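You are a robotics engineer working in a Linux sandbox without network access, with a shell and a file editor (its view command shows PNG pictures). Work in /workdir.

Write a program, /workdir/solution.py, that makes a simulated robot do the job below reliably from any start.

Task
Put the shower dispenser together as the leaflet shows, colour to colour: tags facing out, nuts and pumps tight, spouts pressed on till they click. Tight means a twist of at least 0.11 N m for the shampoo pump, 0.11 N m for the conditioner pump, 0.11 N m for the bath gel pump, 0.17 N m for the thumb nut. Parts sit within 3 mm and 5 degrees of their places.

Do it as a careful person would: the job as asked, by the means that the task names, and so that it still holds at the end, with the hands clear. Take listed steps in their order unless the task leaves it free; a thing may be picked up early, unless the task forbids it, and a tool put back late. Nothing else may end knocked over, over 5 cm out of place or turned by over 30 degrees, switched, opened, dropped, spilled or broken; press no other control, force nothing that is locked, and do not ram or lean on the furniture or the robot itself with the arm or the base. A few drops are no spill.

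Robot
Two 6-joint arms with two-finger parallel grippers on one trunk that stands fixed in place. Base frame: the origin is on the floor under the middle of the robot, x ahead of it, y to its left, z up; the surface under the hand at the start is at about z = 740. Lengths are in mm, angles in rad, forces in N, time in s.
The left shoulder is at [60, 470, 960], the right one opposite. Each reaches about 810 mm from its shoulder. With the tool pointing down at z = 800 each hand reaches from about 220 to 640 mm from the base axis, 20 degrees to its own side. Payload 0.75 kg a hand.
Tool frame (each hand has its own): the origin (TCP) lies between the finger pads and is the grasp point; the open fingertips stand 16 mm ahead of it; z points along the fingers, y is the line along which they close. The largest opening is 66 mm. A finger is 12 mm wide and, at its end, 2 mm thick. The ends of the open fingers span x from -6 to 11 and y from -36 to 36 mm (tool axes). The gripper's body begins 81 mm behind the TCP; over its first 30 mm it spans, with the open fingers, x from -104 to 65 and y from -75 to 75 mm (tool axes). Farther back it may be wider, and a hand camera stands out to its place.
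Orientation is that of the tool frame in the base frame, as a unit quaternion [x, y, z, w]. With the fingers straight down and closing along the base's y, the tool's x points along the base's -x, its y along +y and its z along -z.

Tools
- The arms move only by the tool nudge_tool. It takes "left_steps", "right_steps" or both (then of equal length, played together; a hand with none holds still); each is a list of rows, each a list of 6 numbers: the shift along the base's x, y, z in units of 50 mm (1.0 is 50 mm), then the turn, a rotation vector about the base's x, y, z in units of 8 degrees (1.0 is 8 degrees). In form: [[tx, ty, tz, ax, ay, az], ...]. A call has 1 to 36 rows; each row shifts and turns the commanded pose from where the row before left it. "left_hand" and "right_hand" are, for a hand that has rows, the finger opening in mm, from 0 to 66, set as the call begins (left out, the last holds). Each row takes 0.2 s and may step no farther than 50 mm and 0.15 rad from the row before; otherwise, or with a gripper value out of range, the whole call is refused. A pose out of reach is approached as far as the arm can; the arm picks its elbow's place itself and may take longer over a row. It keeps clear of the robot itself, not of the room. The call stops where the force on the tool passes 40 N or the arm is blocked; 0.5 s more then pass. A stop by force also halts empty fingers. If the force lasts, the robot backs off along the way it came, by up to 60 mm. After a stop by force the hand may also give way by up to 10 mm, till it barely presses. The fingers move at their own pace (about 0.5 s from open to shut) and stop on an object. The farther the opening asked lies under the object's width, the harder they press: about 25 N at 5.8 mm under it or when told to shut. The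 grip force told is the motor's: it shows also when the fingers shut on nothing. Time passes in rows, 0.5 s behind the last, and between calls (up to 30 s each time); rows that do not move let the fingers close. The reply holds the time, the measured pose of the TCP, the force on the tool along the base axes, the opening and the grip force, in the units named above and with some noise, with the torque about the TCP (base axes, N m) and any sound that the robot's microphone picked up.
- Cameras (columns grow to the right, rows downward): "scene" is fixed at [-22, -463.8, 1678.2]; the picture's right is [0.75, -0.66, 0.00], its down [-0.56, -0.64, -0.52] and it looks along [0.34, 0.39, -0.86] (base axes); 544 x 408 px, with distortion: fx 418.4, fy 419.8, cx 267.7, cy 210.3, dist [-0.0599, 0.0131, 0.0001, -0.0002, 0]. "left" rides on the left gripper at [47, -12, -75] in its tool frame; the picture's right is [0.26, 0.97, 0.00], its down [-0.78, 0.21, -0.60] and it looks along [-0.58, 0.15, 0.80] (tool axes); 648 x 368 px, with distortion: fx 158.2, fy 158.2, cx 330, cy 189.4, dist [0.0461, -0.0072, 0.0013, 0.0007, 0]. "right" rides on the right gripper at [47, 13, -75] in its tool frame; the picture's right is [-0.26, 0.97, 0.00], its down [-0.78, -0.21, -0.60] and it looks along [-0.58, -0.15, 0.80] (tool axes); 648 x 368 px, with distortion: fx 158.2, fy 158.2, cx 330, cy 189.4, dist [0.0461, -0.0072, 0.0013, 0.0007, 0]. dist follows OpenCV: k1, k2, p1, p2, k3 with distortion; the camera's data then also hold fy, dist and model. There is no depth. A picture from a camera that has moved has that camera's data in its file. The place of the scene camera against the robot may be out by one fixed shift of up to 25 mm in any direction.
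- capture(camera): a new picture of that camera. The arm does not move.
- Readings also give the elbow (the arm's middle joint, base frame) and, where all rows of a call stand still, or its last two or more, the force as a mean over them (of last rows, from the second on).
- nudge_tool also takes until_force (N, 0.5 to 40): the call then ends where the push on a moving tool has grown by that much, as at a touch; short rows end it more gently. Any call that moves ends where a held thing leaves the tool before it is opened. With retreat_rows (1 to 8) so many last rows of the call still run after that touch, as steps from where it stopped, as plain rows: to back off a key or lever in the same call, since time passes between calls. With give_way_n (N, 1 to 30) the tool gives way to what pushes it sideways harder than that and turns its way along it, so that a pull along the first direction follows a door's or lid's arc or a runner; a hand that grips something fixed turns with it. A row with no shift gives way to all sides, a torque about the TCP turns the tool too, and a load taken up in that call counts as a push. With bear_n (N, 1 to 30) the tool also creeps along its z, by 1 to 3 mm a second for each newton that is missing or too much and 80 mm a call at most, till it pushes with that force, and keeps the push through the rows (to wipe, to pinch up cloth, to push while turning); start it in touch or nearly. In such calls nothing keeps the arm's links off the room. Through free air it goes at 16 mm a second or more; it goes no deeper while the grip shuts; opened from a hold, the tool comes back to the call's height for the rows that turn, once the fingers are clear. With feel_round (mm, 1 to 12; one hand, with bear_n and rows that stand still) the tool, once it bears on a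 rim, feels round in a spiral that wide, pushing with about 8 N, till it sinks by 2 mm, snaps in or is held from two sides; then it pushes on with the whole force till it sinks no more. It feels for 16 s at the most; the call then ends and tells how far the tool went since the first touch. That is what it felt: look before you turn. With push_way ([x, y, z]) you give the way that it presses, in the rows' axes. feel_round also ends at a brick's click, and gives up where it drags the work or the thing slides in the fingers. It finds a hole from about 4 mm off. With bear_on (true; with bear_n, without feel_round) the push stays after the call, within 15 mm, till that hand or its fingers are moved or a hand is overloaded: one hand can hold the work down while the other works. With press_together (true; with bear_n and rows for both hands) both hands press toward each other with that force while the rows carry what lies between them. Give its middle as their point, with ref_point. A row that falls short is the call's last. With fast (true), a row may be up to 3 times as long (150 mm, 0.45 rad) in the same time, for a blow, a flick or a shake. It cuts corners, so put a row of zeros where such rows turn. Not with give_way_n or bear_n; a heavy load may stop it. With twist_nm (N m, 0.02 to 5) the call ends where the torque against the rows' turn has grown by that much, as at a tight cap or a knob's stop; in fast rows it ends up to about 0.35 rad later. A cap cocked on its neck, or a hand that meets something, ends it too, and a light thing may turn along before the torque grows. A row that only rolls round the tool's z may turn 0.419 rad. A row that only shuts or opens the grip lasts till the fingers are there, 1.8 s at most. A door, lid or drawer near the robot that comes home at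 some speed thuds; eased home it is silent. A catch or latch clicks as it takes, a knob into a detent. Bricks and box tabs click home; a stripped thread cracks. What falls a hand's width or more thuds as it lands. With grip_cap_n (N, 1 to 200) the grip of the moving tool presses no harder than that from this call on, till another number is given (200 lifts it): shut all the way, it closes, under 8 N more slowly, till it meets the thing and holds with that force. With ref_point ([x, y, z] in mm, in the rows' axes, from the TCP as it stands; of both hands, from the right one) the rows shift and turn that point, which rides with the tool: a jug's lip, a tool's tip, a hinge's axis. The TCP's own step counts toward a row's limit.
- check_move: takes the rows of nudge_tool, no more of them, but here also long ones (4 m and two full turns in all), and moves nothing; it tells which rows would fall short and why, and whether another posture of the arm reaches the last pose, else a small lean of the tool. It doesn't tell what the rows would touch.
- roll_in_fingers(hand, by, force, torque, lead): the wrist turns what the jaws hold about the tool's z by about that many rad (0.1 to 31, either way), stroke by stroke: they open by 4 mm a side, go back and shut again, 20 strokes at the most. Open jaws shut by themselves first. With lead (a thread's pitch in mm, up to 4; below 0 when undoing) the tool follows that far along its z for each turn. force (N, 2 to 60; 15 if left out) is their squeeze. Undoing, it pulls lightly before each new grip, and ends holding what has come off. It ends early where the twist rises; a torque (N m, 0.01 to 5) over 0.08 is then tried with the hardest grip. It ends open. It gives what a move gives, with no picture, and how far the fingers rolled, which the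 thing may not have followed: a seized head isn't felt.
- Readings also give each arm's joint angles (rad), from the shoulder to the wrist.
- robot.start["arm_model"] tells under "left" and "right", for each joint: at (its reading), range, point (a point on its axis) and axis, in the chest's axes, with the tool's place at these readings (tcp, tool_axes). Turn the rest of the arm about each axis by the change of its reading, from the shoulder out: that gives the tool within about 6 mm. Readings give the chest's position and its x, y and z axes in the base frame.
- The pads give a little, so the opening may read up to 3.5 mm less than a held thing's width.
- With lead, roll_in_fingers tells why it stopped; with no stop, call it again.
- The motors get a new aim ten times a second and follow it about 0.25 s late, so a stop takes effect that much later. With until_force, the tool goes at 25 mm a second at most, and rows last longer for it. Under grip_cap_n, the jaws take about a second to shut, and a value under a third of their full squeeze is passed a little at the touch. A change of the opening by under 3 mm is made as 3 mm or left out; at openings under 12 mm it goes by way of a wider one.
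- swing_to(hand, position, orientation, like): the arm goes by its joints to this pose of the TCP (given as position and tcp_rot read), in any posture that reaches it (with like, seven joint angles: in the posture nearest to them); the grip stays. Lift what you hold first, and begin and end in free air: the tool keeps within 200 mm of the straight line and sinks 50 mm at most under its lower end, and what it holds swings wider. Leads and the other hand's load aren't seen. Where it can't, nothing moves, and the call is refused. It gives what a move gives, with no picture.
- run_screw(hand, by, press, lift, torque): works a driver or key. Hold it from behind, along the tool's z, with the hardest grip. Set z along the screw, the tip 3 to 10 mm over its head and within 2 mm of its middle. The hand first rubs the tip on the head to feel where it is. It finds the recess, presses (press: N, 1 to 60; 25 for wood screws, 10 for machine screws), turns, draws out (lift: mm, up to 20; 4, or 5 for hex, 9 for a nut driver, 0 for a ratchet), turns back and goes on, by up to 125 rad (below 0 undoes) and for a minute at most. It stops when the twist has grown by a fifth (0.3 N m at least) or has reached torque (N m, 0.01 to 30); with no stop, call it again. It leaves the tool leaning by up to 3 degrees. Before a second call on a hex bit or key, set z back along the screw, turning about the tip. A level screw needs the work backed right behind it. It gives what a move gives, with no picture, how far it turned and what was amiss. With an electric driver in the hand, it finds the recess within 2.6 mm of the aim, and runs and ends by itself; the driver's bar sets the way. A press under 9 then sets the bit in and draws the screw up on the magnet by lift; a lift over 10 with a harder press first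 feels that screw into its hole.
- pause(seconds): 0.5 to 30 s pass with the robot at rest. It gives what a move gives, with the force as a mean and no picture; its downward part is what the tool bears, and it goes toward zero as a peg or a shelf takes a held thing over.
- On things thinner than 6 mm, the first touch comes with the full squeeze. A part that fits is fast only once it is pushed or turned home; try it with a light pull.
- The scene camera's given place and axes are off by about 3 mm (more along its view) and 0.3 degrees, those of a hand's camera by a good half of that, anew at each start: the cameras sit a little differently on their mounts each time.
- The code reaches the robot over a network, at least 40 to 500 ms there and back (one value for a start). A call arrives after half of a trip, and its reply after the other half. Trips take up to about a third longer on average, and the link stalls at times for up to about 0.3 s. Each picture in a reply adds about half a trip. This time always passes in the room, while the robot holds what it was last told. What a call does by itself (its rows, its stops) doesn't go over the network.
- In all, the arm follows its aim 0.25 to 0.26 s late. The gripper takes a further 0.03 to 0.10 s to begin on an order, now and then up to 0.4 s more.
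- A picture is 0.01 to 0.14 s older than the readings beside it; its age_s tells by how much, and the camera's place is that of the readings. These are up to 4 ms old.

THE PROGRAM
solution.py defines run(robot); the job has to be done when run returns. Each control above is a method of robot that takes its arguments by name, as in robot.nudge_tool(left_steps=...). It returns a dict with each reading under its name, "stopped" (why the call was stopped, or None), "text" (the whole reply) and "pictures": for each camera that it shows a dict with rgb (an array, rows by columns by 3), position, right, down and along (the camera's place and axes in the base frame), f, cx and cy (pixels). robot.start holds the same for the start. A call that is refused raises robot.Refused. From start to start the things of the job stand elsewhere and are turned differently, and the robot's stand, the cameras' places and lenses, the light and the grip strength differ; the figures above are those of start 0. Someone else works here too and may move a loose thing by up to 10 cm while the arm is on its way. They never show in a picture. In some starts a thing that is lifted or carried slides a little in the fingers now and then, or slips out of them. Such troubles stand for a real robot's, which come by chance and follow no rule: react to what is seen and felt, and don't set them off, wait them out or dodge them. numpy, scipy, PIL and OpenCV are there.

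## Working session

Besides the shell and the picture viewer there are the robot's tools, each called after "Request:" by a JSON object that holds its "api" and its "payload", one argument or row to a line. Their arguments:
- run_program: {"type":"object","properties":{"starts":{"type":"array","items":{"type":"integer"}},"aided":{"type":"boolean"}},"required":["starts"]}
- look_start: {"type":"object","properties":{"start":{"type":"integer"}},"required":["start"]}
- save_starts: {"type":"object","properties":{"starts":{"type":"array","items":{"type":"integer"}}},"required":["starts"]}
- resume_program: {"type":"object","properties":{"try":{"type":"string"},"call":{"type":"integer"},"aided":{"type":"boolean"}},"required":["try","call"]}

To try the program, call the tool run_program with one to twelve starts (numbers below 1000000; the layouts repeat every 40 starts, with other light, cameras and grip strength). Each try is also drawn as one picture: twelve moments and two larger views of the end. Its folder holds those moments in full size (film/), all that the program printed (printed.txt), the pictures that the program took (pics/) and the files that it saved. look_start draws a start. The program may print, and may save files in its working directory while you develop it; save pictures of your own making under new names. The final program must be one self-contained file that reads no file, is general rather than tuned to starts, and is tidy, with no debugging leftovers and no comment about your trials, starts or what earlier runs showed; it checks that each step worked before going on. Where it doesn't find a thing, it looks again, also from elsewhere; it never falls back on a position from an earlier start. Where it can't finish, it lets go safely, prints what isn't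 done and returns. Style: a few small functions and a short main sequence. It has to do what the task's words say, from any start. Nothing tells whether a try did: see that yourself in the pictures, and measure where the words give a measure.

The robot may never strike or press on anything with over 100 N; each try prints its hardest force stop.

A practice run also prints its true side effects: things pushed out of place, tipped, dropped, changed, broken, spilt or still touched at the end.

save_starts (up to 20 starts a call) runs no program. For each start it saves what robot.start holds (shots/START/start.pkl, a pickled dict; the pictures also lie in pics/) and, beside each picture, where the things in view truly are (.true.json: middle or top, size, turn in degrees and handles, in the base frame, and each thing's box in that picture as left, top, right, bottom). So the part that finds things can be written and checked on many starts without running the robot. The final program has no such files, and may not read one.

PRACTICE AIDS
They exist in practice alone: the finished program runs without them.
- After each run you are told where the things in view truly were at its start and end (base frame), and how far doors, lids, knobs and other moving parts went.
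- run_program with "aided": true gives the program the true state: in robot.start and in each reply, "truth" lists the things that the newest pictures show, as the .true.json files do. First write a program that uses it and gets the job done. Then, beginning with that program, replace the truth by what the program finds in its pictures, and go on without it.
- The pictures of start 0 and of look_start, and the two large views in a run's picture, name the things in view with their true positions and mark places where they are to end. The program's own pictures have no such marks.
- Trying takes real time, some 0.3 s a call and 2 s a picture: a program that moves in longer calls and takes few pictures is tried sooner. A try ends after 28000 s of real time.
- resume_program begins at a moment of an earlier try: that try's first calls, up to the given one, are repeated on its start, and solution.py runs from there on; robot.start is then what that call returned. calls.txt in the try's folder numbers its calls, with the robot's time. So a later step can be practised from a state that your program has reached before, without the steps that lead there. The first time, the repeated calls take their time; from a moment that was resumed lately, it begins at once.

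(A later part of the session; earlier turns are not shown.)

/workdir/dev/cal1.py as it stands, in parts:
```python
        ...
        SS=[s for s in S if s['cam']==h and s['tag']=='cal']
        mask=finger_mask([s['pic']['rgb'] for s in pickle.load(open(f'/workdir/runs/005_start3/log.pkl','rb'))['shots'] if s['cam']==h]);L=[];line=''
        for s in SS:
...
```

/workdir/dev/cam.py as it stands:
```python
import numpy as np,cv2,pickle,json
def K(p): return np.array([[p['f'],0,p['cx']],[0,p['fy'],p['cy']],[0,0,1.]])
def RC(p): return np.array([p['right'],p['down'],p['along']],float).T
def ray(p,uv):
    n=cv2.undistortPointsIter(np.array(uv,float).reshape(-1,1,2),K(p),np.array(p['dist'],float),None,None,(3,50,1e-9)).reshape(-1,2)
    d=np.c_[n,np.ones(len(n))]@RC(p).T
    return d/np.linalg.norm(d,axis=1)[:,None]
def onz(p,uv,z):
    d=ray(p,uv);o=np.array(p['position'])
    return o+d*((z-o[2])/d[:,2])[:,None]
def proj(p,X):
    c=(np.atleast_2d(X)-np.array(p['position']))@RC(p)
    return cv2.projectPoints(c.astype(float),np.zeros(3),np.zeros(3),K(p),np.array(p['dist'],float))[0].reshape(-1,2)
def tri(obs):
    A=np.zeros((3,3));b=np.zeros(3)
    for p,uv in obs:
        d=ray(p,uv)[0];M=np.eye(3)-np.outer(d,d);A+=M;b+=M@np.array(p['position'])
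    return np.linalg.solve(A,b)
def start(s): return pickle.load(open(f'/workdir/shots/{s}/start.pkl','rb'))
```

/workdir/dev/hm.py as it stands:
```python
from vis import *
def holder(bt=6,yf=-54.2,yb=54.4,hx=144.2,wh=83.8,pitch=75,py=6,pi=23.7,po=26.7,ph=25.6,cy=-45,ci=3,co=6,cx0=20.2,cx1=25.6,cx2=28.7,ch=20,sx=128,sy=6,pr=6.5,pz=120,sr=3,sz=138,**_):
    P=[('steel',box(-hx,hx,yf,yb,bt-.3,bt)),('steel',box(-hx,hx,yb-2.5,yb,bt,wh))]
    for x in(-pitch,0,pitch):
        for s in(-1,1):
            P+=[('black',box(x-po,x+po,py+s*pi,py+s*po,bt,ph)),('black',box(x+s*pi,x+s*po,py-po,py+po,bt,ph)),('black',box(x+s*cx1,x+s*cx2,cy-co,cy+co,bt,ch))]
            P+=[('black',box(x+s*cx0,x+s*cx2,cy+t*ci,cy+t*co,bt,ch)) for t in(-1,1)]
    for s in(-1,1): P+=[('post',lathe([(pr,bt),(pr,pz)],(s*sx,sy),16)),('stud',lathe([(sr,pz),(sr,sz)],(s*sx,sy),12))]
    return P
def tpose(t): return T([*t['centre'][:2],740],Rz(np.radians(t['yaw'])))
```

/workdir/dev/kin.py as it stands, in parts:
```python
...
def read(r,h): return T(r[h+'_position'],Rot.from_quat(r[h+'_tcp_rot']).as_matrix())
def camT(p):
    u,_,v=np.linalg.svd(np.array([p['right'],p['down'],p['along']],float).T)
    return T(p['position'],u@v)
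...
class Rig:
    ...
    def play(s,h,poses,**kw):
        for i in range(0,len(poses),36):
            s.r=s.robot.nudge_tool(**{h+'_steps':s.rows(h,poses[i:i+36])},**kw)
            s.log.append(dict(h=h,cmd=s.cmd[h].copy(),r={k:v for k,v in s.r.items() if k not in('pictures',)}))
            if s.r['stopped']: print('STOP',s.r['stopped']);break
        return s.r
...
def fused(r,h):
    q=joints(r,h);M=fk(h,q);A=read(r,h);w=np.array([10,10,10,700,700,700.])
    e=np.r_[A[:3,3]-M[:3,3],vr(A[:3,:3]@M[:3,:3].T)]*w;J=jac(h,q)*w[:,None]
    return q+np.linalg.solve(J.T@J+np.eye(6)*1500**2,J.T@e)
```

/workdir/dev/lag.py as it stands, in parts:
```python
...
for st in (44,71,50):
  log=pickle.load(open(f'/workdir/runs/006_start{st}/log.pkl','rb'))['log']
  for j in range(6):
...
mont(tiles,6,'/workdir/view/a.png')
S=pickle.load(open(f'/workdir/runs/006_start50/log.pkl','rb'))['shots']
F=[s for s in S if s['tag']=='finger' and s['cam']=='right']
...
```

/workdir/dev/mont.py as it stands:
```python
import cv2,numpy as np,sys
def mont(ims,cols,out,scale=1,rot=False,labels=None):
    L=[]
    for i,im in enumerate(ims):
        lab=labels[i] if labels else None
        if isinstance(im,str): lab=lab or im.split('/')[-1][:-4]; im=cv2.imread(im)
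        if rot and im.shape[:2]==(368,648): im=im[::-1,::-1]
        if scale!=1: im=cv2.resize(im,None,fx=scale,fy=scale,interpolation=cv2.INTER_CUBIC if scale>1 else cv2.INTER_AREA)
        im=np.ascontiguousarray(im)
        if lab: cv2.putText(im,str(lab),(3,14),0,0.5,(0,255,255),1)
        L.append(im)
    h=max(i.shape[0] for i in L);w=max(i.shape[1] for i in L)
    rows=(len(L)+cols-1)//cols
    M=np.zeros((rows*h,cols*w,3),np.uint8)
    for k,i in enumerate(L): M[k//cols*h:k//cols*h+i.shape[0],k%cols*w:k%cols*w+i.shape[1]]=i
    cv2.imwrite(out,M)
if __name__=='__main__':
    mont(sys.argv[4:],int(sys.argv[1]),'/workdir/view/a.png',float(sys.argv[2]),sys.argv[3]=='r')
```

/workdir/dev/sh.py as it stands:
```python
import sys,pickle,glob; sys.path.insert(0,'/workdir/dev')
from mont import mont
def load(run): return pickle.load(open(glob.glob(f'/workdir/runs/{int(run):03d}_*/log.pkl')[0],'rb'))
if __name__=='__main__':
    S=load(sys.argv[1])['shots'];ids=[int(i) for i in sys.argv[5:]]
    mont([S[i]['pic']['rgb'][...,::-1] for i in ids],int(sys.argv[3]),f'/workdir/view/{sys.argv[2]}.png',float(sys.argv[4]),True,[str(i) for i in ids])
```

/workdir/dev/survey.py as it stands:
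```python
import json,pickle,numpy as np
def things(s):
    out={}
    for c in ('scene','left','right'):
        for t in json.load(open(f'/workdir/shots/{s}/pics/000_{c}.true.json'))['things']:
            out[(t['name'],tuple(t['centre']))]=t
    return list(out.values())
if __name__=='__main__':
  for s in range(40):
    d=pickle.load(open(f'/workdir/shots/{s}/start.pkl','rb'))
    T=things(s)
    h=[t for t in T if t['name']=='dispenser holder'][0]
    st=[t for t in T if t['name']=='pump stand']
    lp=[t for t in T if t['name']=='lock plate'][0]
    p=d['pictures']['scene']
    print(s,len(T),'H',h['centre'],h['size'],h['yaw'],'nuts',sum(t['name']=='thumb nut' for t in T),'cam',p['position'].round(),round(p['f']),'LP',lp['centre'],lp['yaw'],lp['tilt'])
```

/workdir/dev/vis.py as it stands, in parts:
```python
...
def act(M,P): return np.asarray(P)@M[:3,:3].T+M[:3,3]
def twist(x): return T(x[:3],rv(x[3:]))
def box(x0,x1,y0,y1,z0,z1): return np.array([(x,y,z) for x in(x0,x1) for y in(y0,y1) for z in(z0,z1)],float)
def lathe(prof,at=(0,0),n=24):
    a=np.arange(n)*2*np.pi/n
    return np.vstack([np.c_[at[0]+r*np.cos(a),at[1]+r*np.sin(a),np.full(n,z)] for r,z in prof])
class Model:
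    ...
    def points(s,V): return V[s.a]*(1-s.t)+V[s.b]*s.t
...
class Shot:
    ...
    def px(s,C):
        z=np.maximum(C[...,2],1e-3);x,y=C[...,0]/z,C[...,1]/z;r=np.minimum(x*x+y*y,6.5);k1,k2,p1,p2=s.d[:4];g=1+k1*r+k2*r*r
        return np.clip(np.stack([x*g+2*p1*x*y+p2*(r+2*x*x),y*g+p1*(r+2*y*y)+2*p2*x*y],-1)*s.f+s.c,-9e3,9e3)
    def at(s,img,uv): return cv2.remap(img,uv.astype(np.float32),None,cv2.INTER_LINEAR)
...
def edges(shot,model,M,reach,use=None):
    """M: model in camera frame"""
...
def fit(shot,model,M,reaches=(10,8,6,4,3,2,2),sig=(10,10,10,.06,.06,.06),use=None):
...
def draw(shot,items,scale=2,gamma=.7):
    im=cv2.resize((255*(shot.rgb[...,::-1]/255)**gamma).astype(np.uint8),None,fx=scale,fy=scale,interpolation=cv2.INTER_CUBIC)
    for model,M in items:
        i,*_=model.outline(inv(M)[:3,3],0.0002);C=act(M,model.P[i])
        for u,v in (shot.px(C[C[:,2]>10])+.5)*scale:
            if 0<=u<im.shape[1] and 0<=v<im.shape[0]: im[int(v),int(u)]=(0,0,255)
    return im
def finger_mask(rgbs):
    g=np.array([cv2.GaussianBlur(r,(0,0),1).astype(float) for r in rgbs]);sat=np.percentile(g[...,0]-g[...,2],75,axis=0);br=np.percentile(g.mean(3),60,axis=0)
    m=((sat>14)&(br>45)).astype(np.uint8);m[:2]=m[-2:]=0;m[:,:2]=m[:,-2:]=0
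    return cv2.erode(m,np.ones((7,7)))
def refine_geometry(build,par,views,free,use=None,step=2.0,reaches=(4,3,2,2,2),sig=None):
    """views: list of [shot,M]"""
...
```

```bash
cd /workdir/dev; cat > fing.py <<'E'
from hm import *
from mont import mont
S=pickle.load(open(f'/workdir/runs/006_start50/log.pkl','rb'))['shots']
F=[s for s in S if s['tag']=='finger' and s['cam']=='right']
s=F[0];sh=Shot(s['pic']);mount=inv(read(s['r'],'right'))@sh.read;ims=[]
xs,zs=np.meshgrid(np.arange(-40,50,.2),np.arange(-85,25,.2))
for y in(-33,33):
    uv=sh.px(act(inv(mount),np.stack([xs,np.full_like(xs,y),zs],-1)))
    im=np.ascontiguousarray((255*(sh.at(sh.rgb,uv)[...,::-1]/255)**.55).astype(np.uint8))
    for x in range(-40,50,10): cv2.line(im,(int((x+40)*5),0),(int((x+40)*5),600),(0,255,255) if x else (0,0,255));cv2.putText(im,str(x),(int((x+40)*5),10),0,.35,(0,255,255))
    for z in range(-80,25,10): cv2.line(im,(0,int((z+85)*5)),(600,int((z+85)*5)),(0,255,255) if z else (0,0,255));cv2.putText(im,str(z),(0,int((z+85)*5)),0,.35,(0,255,255))
    ims.append(im)
S5=pickle.load(open(f'/workdir/runs/005_start3/log.pkl','rb'))['shots']
ims.append(cv2.resize(S5[8]['pic']['rgb'][::-1,::-1,::-1][0:80,345:425],None,fx=6,fy=6,interpolation=cv2.INTER_CUBIC))
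from cam import start
ims.append(cv2.resize((255*(start(0)['pictures']['scene']['rgb'][0:130,150:260,::-1]/255)**.6).astype(np.uint8),None,fx=4,fy=4,interpolation=cv2.INTER_CUBIC))
mont(ims,4,'/workdir/view/a.png')
E
python3 fing.py
```

```text
(no output)
```

View /workdir/view/a.png

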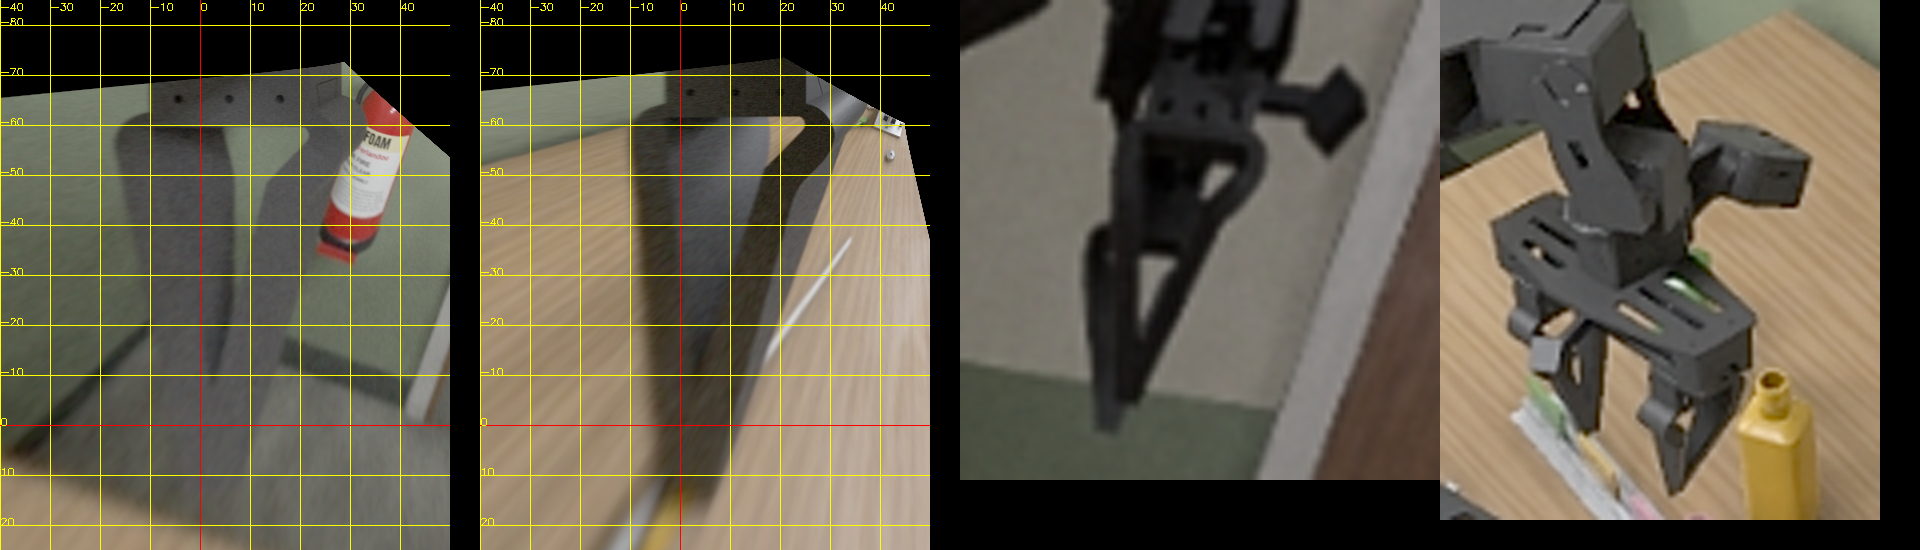

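```bash
cd /workdir/dev; cat > fing2.py <<'E'
from hm import *
from mont import mont
np.set_printoptions(precision=2,suppress=True,linewidth=170)
def fingers(w,xt0,xt1,zt,tt,g0,xk,zk,tk,g,xb,zb,cx,cz,cr,tb,bx0,bx1):
    P=[]
    for s in(-1,1):
        Y=lambda y:s*(w/2+y)
        P.append(('black',np.array([(xt0,Y(g0),zt),(xt1,Y(g0),zt),(xt0,Y(tt),zt),(xt1,Y(tt),zt),(xk,Y(g),zk),(xk,Y(tk),zk),(xb,Y(g),zb),(xb,Y(tb),zb)])))
        a=np.arange(16)*np.pi/8
        P.append(('black',np.array([(cx+cr*np.cos(b),Y(y),cz+cr*np.sin(b)) for b in a for y in(g,tb)])))
        P.append(('black',box(bx0,bx1,Y(g),Y(tb),-81,zb+1)))
    return P
par=dict(xt0=-4,xt1=7,zt=14,tt=1,g0=0,xk=21,zk=-45,tk=17,g=1,xb=-12,zb=-59,cx=20,cz=-57,cr=9,tb=20,bx0=-7,bx1=24)
free=[k for k in par if k not in('zk','tt')];G=[]
for st in(44,71,50):
    S=pickle.load(open(f'/workdir/runs/006_start{st}/log.pkl','rb'))['shots']
    for h in SIDE:
        F=[s for s in S if s['tag']=='finger' and s['cam']==h]+[s for s in S if s['tag']=='cal' and s['cam']==h][:3]
        Ms=[inv(read(s['r'],h))@camT(s['pic']) for s in F[:9]];mount=T(np.mean([m[:3,3] for m in Ms],0),Rot.from_matrix([m[:3,:3] for m in Ms]).mean().as_matrix())
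        mask=np.zeros((368,648));mask[3:-3,3:-3]=1
        G.append([st,h,mount,inv(mount),[(Shot(s['pic'],mask),s['r'][h+'_gripper_width']) for s in F]])
nf=len(free)
for reach in(25,20,15,10,8,6,4,3,2,2):
    A=np.eye(nf+36)*1e-1;b=np.zeros(nf+36);rs=[];cache={}
    for v,(st,h,mount,M,shots) in enumerate(G):
        ix=np.r_[np.arange(nf),nf+6*v+np.arange(6)]
        for sh,w in shots:
            w=round(w)
            if w not in cache:
                m=Model(fingers(w,**par),1);cache[w]=m,[m.points(np.vstack([p for _,p in fingers(w,**{**par,k:par[k]+.01})]))-m.P for k in free]
            m,dP=cache[w];i,tg,n,wt,off=edges(sh,m,M,reach)
            res=lambda M,P:np.sum((sh.px(act(M,P))-tg)*n,1)
            r=res(M,m.P[i]);J=np.array([(res(M,m.P[i]+d[i])-r)/.01 for d in dP]+[(res(M@twist(e*1e-4),m.P[i])-r)/1e-4 for e in np.eye(6)]).T
            ww=wt/(1+(r/(reach*.4))**2)/reach**2;A[np.ix_(ix,ix)]+=J.T@(J*ww[:,None]);b[ix]+=J.T@(ww*r);rs+=list(r[wt>0])
        D=mount@M;W=10/np.array([1.2]*3+[.002]*3)**2;A[ix[nf:],ix[nf:]]+=W;b[ix[nf:]]+=W*np.r_[D[:3,3],vr(D[:3,:3])]
    x=-np.linalg.solve(A,b)
    for j,k in enumerate(free): par[k]+=x[j]
    for v in range(6): G[v][3]=G[v][3]@twist(x[nf+6*v:nf+6*v+6])
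print(np.median(np.abs(rs)),{k:round(float(v),1) for k,v in par.items()})
for st,h,mount,M,_ in G: print(st,h,'given',mount[:3,3],'seen',inv(M)[:3,3],np.degrees(vr((mount@M)[:3,:3])))
mont([draw(G[v][4][k][0],[(Model(fingers(G[v][4][k][1],**par),.3),G[v][3])],1.4) for v,k in((5,0),(4,5))],2,'/workdir/view/a.png')
E
python3 fing2.py
```

```text
0.19915364682674666 {'xt0': -2.4, 'xt1': 7.9, 'zt': 15.1, 'tt': 1.0, 'g0': -0.2, 'xk': 19.6, 'zk': -45.0, 'tk': 28.7, 'g': 7.3, 'xb': -28.7, 'zb': -57.4, 'cx': 16.4, 'cz': -50.0, 'cr': 10.0, 'tb': 26.9, 'bx0': -18.9, 'bx1': 18.3}
44 left given [ 46.02 -13.27 -75.97] seen [ 46.88 -11.39 -75.39] [-0.   -0.06  0.05]
44 right given [ 47.72  11.95 -75.94] seen [ 48.65  11.81 -74.9 ] [ 0.01 -0.02 -0.02]
71 left given [ 47.   -11.04 -75.68] seen [ 46.6  -11.39 -76.16] [-0.06  0.02  0.11]
71 right given [ 46.67  12.35 -75.95] seen [ 46.43  12.12 -77.82] [ 0.02  0.05 -0.12]
50 left given [ 47.77 -10.93 -75.41] seen [ 45.77 -13.1  -75.22] [ 0.07 -0.01 -0.1 ]
50 right given [ 46.94  12.86 -76.05] seen [ 47.75  13.53 -75.51] [ 0.01  0.   -0.03]
```

View /workdir/view/a.png

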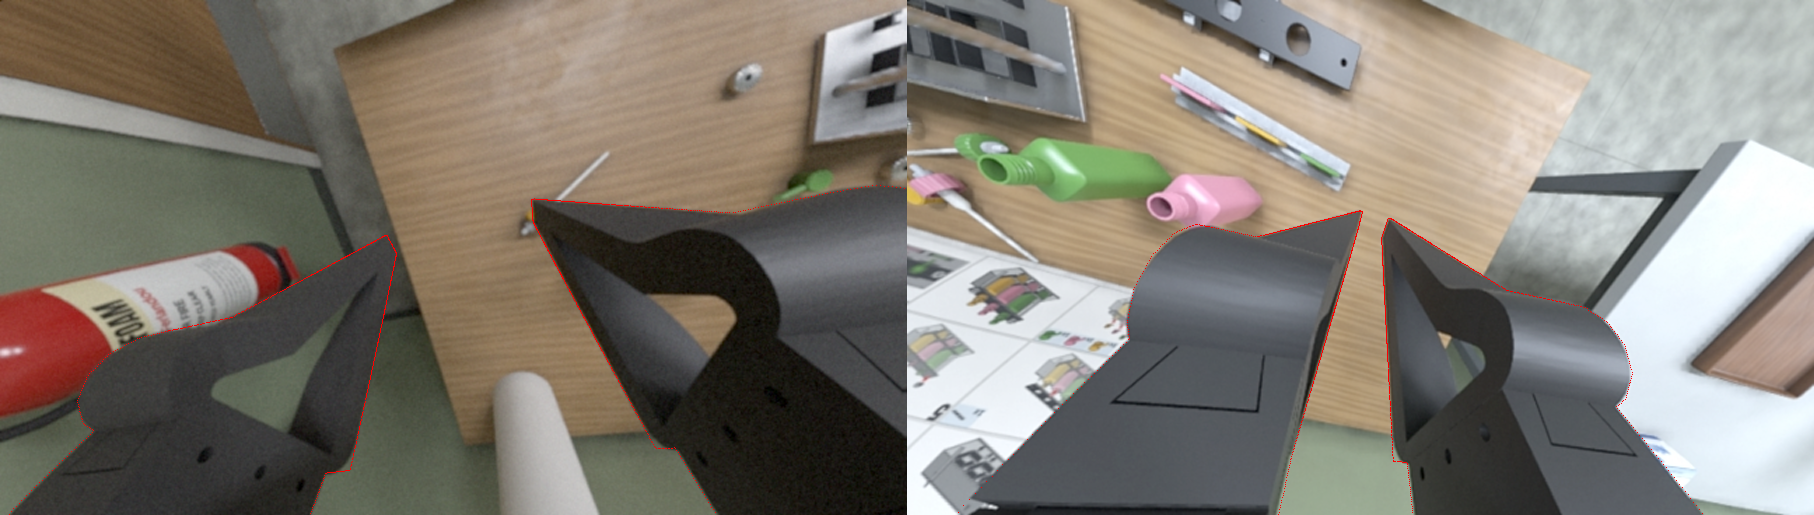

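```bash
cd /workdir/dev; cat > parts.py <<'E'
from hm import *
from mont import mont
from sh import load
from scipy.optimize import least_squares
from survey import things
np.set_printoptions(precision=2,suppress=True,linewidth=170)
S=load(5)['shots'];TH={}
for s in S:
    for t in s['truth']: TH[t['name']+(str(t['centre'][0]) if 'nut' in t['name'] else '')]=t
print([(k,t['centre'],t['size'],t['yaw']) for k,t in TH.items() if not any(w in k for w in('sham','cond','bath','nut','hold','lock'))])
mask={h:finger_mask([s['pic']['rgb'] for s in S if s['cam']==h]) for h in SIDE}
m=Model(holder());H=tpose(TH['dispenser holder']);obs=[]
for i in [1,2,3,4,5,6,7,8,9,10,29,30,31,32,33,34,35,36,37]:
    h=S[i]['cam'];sh=Shot(S[i]['pic'],mask[h]);M,q,n,rms=fit(sh,m,inv(sh.read)@H,use=['black','steel','post'],reaches=(10,8,6,4,3,2,2,1.5))
    k,tg,nn,w,off=edges(sh,m,M,1.5);obs.append((i,h,sh,M,m.P[k][::10],nn[::10]))
def cam(i,x):
    h=S[i]['cam'];o=9*(h=='left');A=read(S[i]['r'],h);q=fused(S[i]['r'],h)
    return fk(h,q+np.radians(x[o:o+6]))@T(x[o+6:o+9])@inv(fk(h,q))@camT(S[i]['pic'])
def res(x): return np.r_[np.concatenate([np.sum((sh.px(act(inv(cam(i,x))@H@twist(np.r_[x[18:20],0,0,0,x[20]*.01]),P))-sh.px(act(M,P)))*n,1) for i,h,sh,M,P,n in obs]),x*.5,x[18:]*5]
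x=least_squares(res,np.zeros(21)).x;print(x,np.std(res(x)))
pickle.dump(([cam(i,x) if S[i]['cam']!='scene' else None for i in range(len(S))],TH,mask),open('cams5.pkl','wb'))
E
python3 parts.py
cat > parts2.py <<'E'
from hm import *
from mont import mont
from sh import load
np.set_printoptions(precision=2,suppress=True,linewidth=170)
S=load(5)['shots'];C,TH,mask=pickle.load(open('cams5.pkl','rb'));tiles=[]
def rsq(h,r,z,n=3):
    return np.array([((h-r)*sx+r*np.cos(a)*sx,(h-r)*sy+r*np.sin(a)*sy,z) for sx in(1,-1) for sy in(1,-1) for a in np.linspace(0,np.pi/2,n+1)])
def job(build,par,free,pose,ids,use=None,show=2,sig=(1,1,.7,.01,.01,.02),reaches=(6,5,4,3,2,2,1.5)):
    m=Model(build(**par),1.2);views=[]
    for i in ids:
        sh=Shot(S[i]['pic'],mask[S[i]['cam']]);M,q,n,rms=fit(sh,m,inv(C[i])@pose,sig=np.array(sig),use=use,reaches=(5,3));views.append([sh,inv(C[i])@pose])
    par=refine_geometry(build,par,views,free.split(),use,1.2,reaches,np.array(sig)/3)
    m=Model(build(**par),.5)
    for sh,M in views[:show]:
        uv=sh.px(act(M,m.V));c=np.clip((uv.min(0)+uv.max(0))/2,[0,0],[647,367]);r=min(max(np.ptp(uv,axis=0))/2+8,150);sc=190/r
        im=draw(sh,[(m,M)],sc);im=cv2.copyMakeBorder(im,200,200,200,200,0);x,y=(c*sc).astype(int)+200;tiles.append(im[y-190:y+190,x-190:x+190][::-1,::-1])
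    print([ (C[i]@M)[:3,3].round(1).tolist() for i,(sh,M) in zip(ids,views)])
def bottle(c): return lambda h,r,z0,z1,z2,nr,top,h2:[(c,np.r_[rsq(h-1.5,r,0),rsq(h,r,z0),rsq(h,r,z1),rsq(h2,h2*.8,z2)]),(c,lathe([(nr,z2),(nr,top)]))]
for c,n,ids in(('green','shampoo refill',[24,12,23,13,14,17,22,25]),('yellow','bath gel refill',[7,11,12,23,24,6,10])):
    job(bottle(c),dict(h=23,r=6,z0=3,z1=108,z2=117,nr=12.5,top=138,h2=14),'h r z1 z2 nr top',tpose(TH[n]),ids,show=1)
def plate(hx,hy,z,R,r,p,sx): return [('plate',box(-hx,hx,-hy,hy,z-6,z))]+[('x',lathe([(R,z),(R,z+.1)],(x,0))) for x in(-p,0,p)]+[('hole',lathe([(r,z),(r,z+.1)],(x,0))) for x in(-sx,sx)]
def plate2(**k): return [(m if m!='x' else 'post',p) for m,p in plate(**k)]
job(plate2,dict(hx=142,hy=22,z=18,R=15,r=4,p=75,sx=128),'hx hy R r p sx',tpose(TH['lock plate']),[17,19,16,18,20,21,12,2,3],show=1)
def tag(hx,hy,top): return [('yellow',box(-hx,hx,-hy,hy,5,top)),('steel',box(-100,100,3.5,8,0,19)),('steel',box(-100,100,-8,-3.5,0,19)),('steel',box(-100,100,-20,20,0,5))]
job(tag,dict(hx=25,hy=2.5,top=39),'hx hy top',tpose(TH['bath gel tag']),[13,14,12,15,17,3],use=['yellow'],show=2)
def spout(r0,r1,z1,top,nr,nz0,nz1,ny,ty,tz):
    ring=lambda y,z,r:np.array([(r*np.cos(a),y,z+r*np.sin(a)) for a in np.arange(8)*np.pi/4])
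    return [('green',lathe([(r0,0),(r0,z1)])),('green',lathe([(r1,z1),(r1,top)])),('green',np.r_[ring(-10,nz0,nr),ring(-ny,nz1,nr)]),('green',np.r_[ring(-ny,nz1,nr),ring(-ty,tz,nr*.7)])]
job(spout,dict(r0=11,r1=12.5,z1=7,top=20,nr=3.5,nz0=15,nz1=14,ny=33,ty=38,tz=11),'r0 r1 z1 top nr nz0 nz1 ty tz',tpose(TH['shampoo spout'])@T([0,13,0]),[47,44,43,42],show=2)
def nut(r,top,hr): return [('steel',lathe([(r,top-.3),(r,top)])),('hole',lathe([(hr,top),(hr,top+.1)]))]
job(nut,dict(r=12,top=12,hr=3),'r hr',tpose(TH['thumb nut284.0']),[4,2,8,7,17],show=1)
def pump(cr,cz0,cz1,r1,z1,r2,top,br,bz,bz2,tr,bx,by):
    return [('yellow',lathe([(cr,cz0),(cr,cz1)])),('white',lathe([(r1,cz1),(r1,z1)],n=12)),('white',lathe([(r2,z1),(r2,top)],n=12)),('white',lathe([(br,cz0),(br,bz),(tr,bz2)],n=12)),('white',np.r_[lathe([(tr,bz2)],n=8),lathe([(tr,-73)],(bx,by),n=8)])]
t=TH['bath gel pump'];par=dict(cr=16.5,cz0=36,cz1=53,r1=7,z1=62,r2=4,top=73,br=7,bz=14,bz2=8,tr=3,bx=0,by=0);m=Model(pump(**par))
sh=Shot(S[45]['pic'],mask['right']);best=max(((fit(sh,m,inv(C[45])@T(t['centre'],Rz(a)@Ry(np.radians(83))),sig=(3,3,1,.05,.05,.01))[:2]) for a in np.arange(0,6.3,.15)),key=lambda r:r[1])
job(pump,par,'cr cz0 cz1 r1 z1 r2 top br bz bz2 tr bx by',C[45]@best[0],[47,46,45,42,48],show=3,sig=(1,1,1,.02,.02,.001));print(C[45]@best[0])
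mont(tiles,5,'/workdir/view/a.png')
E
python3 parts2.py
```

```text
[('tag stand', [387.0, 287.0, 747.0], [220.0, 40.0, 14.0], -112.0), ('leaflet', [716.0, 39.0, 873.0], [420.0, 193.0, 265.0], -86.0), ('pump stand', [488.0, -350.0, 800.0], [170.0, 70.0, 120.0], -90.0)]
[-0.29 -0.1   0.33  0.42 -0.58 -1.22  0.24  0.65 -0.01  0.05  0.6  -0.52  1.15  0.92  0.83 -0.38 -0.72  2.18 -0.29 -0.7   0.04] 0.24546209548628434
median |r| 0.361 922 h=22.83(0.06) r=7.86(0.29) z1=101.84(0.18) z2=110.30(0.24) nr=11.58(0.08) top=135.04(0.15)
[[533.9, 308.0, 740.0], [533.9, 307.5, 740.0], [533.4, 308.1, 740.0], [533.9, 307.7, 740.0], [534.3, 308.1, 740.0], [533.9, 307.0, 739.9], [533.9, 307.5, 740.0], [533.8, 307.5, 740.0]]
median |r| 0.304 1084 h=23.65(0.05) r=12.46(0.20) z1=100.43(0.12) z2=111.65(0.17) nr=11.95(0.04) top=133.78(0.11)
[[527.5, 155.1, 739.9], [528.1, 154.6, 740.0], [528.2, 154.3, 740.0], [527.6, 155.0, 739.6], [528.7, 155.1, 739.9], [527.6, 154.7, 740.0], [527.2, 154.7, 739.9]]
median |r| 0.234 4157 hx=141.43(0.05) hy=21.72(0.01) R=13.72(0.01) r=3.70(0.03) p=74.68(0.03) sx=127.48(0.05)
[[274.6, 265.5, 739.4], [275.1, 266.2, 740.1], [275.1, 265.7, 740.3], [274.7, 265.2, 739.6], [275.3, 266.5, 740.1], [274.8, 265.9, 739.9], [274.9, 266.8, 739.8], [274.7, 265.0, 739.4], [274.7, 265.4, 739.3]]
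median |r| 0.264 306 hx=25.34(0.07) hy=1.54(0.06) top=37.00(0.13)
[[387.3, 287.4, 740.1], [386.5, 287.2, 740.0], [387.0, 287.4, 740.0], [387.5, 286.9, 739.9], [387.0, 287.0, 740.0], [386.6, 287.2, 740.0]]
median |r| 0.303 332 r0=11.20(0.06) r1=12.02(0.07) z1=13.00(0.55) top=18.15(0.15) nr=3.35(0.06) nz0=12.98(0.34) nz1=12.55(0.28) ty=37.58(0.12) tz=11.19(0.29)
[[318.8, -452.0, 740.0], [318.9, -452.1, 739.9], [318.6, -451.8, 740.0], [318.9, -451.9, 740.0]]
median |r| 0.411 340 r=11.63(0.03) hr=3.29(0.03)
[[283.9, 41.2, 739.8], [284.3, 42.0, 740.0], [284.7, 42.4, 739.7], [284.2, 42.1, 739.9], [284.1, 42.3, 739.8]]
median |r| 0.225 999 cr=16.19(0.05) cz0=36.54(0.10) cz1=53.63(0.10) r1=7.05(0.06) z1=62.20(0.12) r2=3.01(0.06) top=71.79(0.12) br=5.11(0.06) bz=17.81(0.36) bz2=10.35(0.30) tr=2.00(0.02) bx=0.04(0.29) by=0.51(0.13)
[[399.6, -524.3, 750.8], [399.3, -524.8, 750.5], [399.3, -524.8, 750.6], [400.3, -524.7, 751.4], [399.9, -524.9, 750.9]]
[[   0.04   -0.93    0.36  399.8 ]
 [   0.11    0.36    0.93 -524.73]
 [  -0.99   -0.      0.12  750.85]
 [   0.      0.      0.      1.  ]]
```

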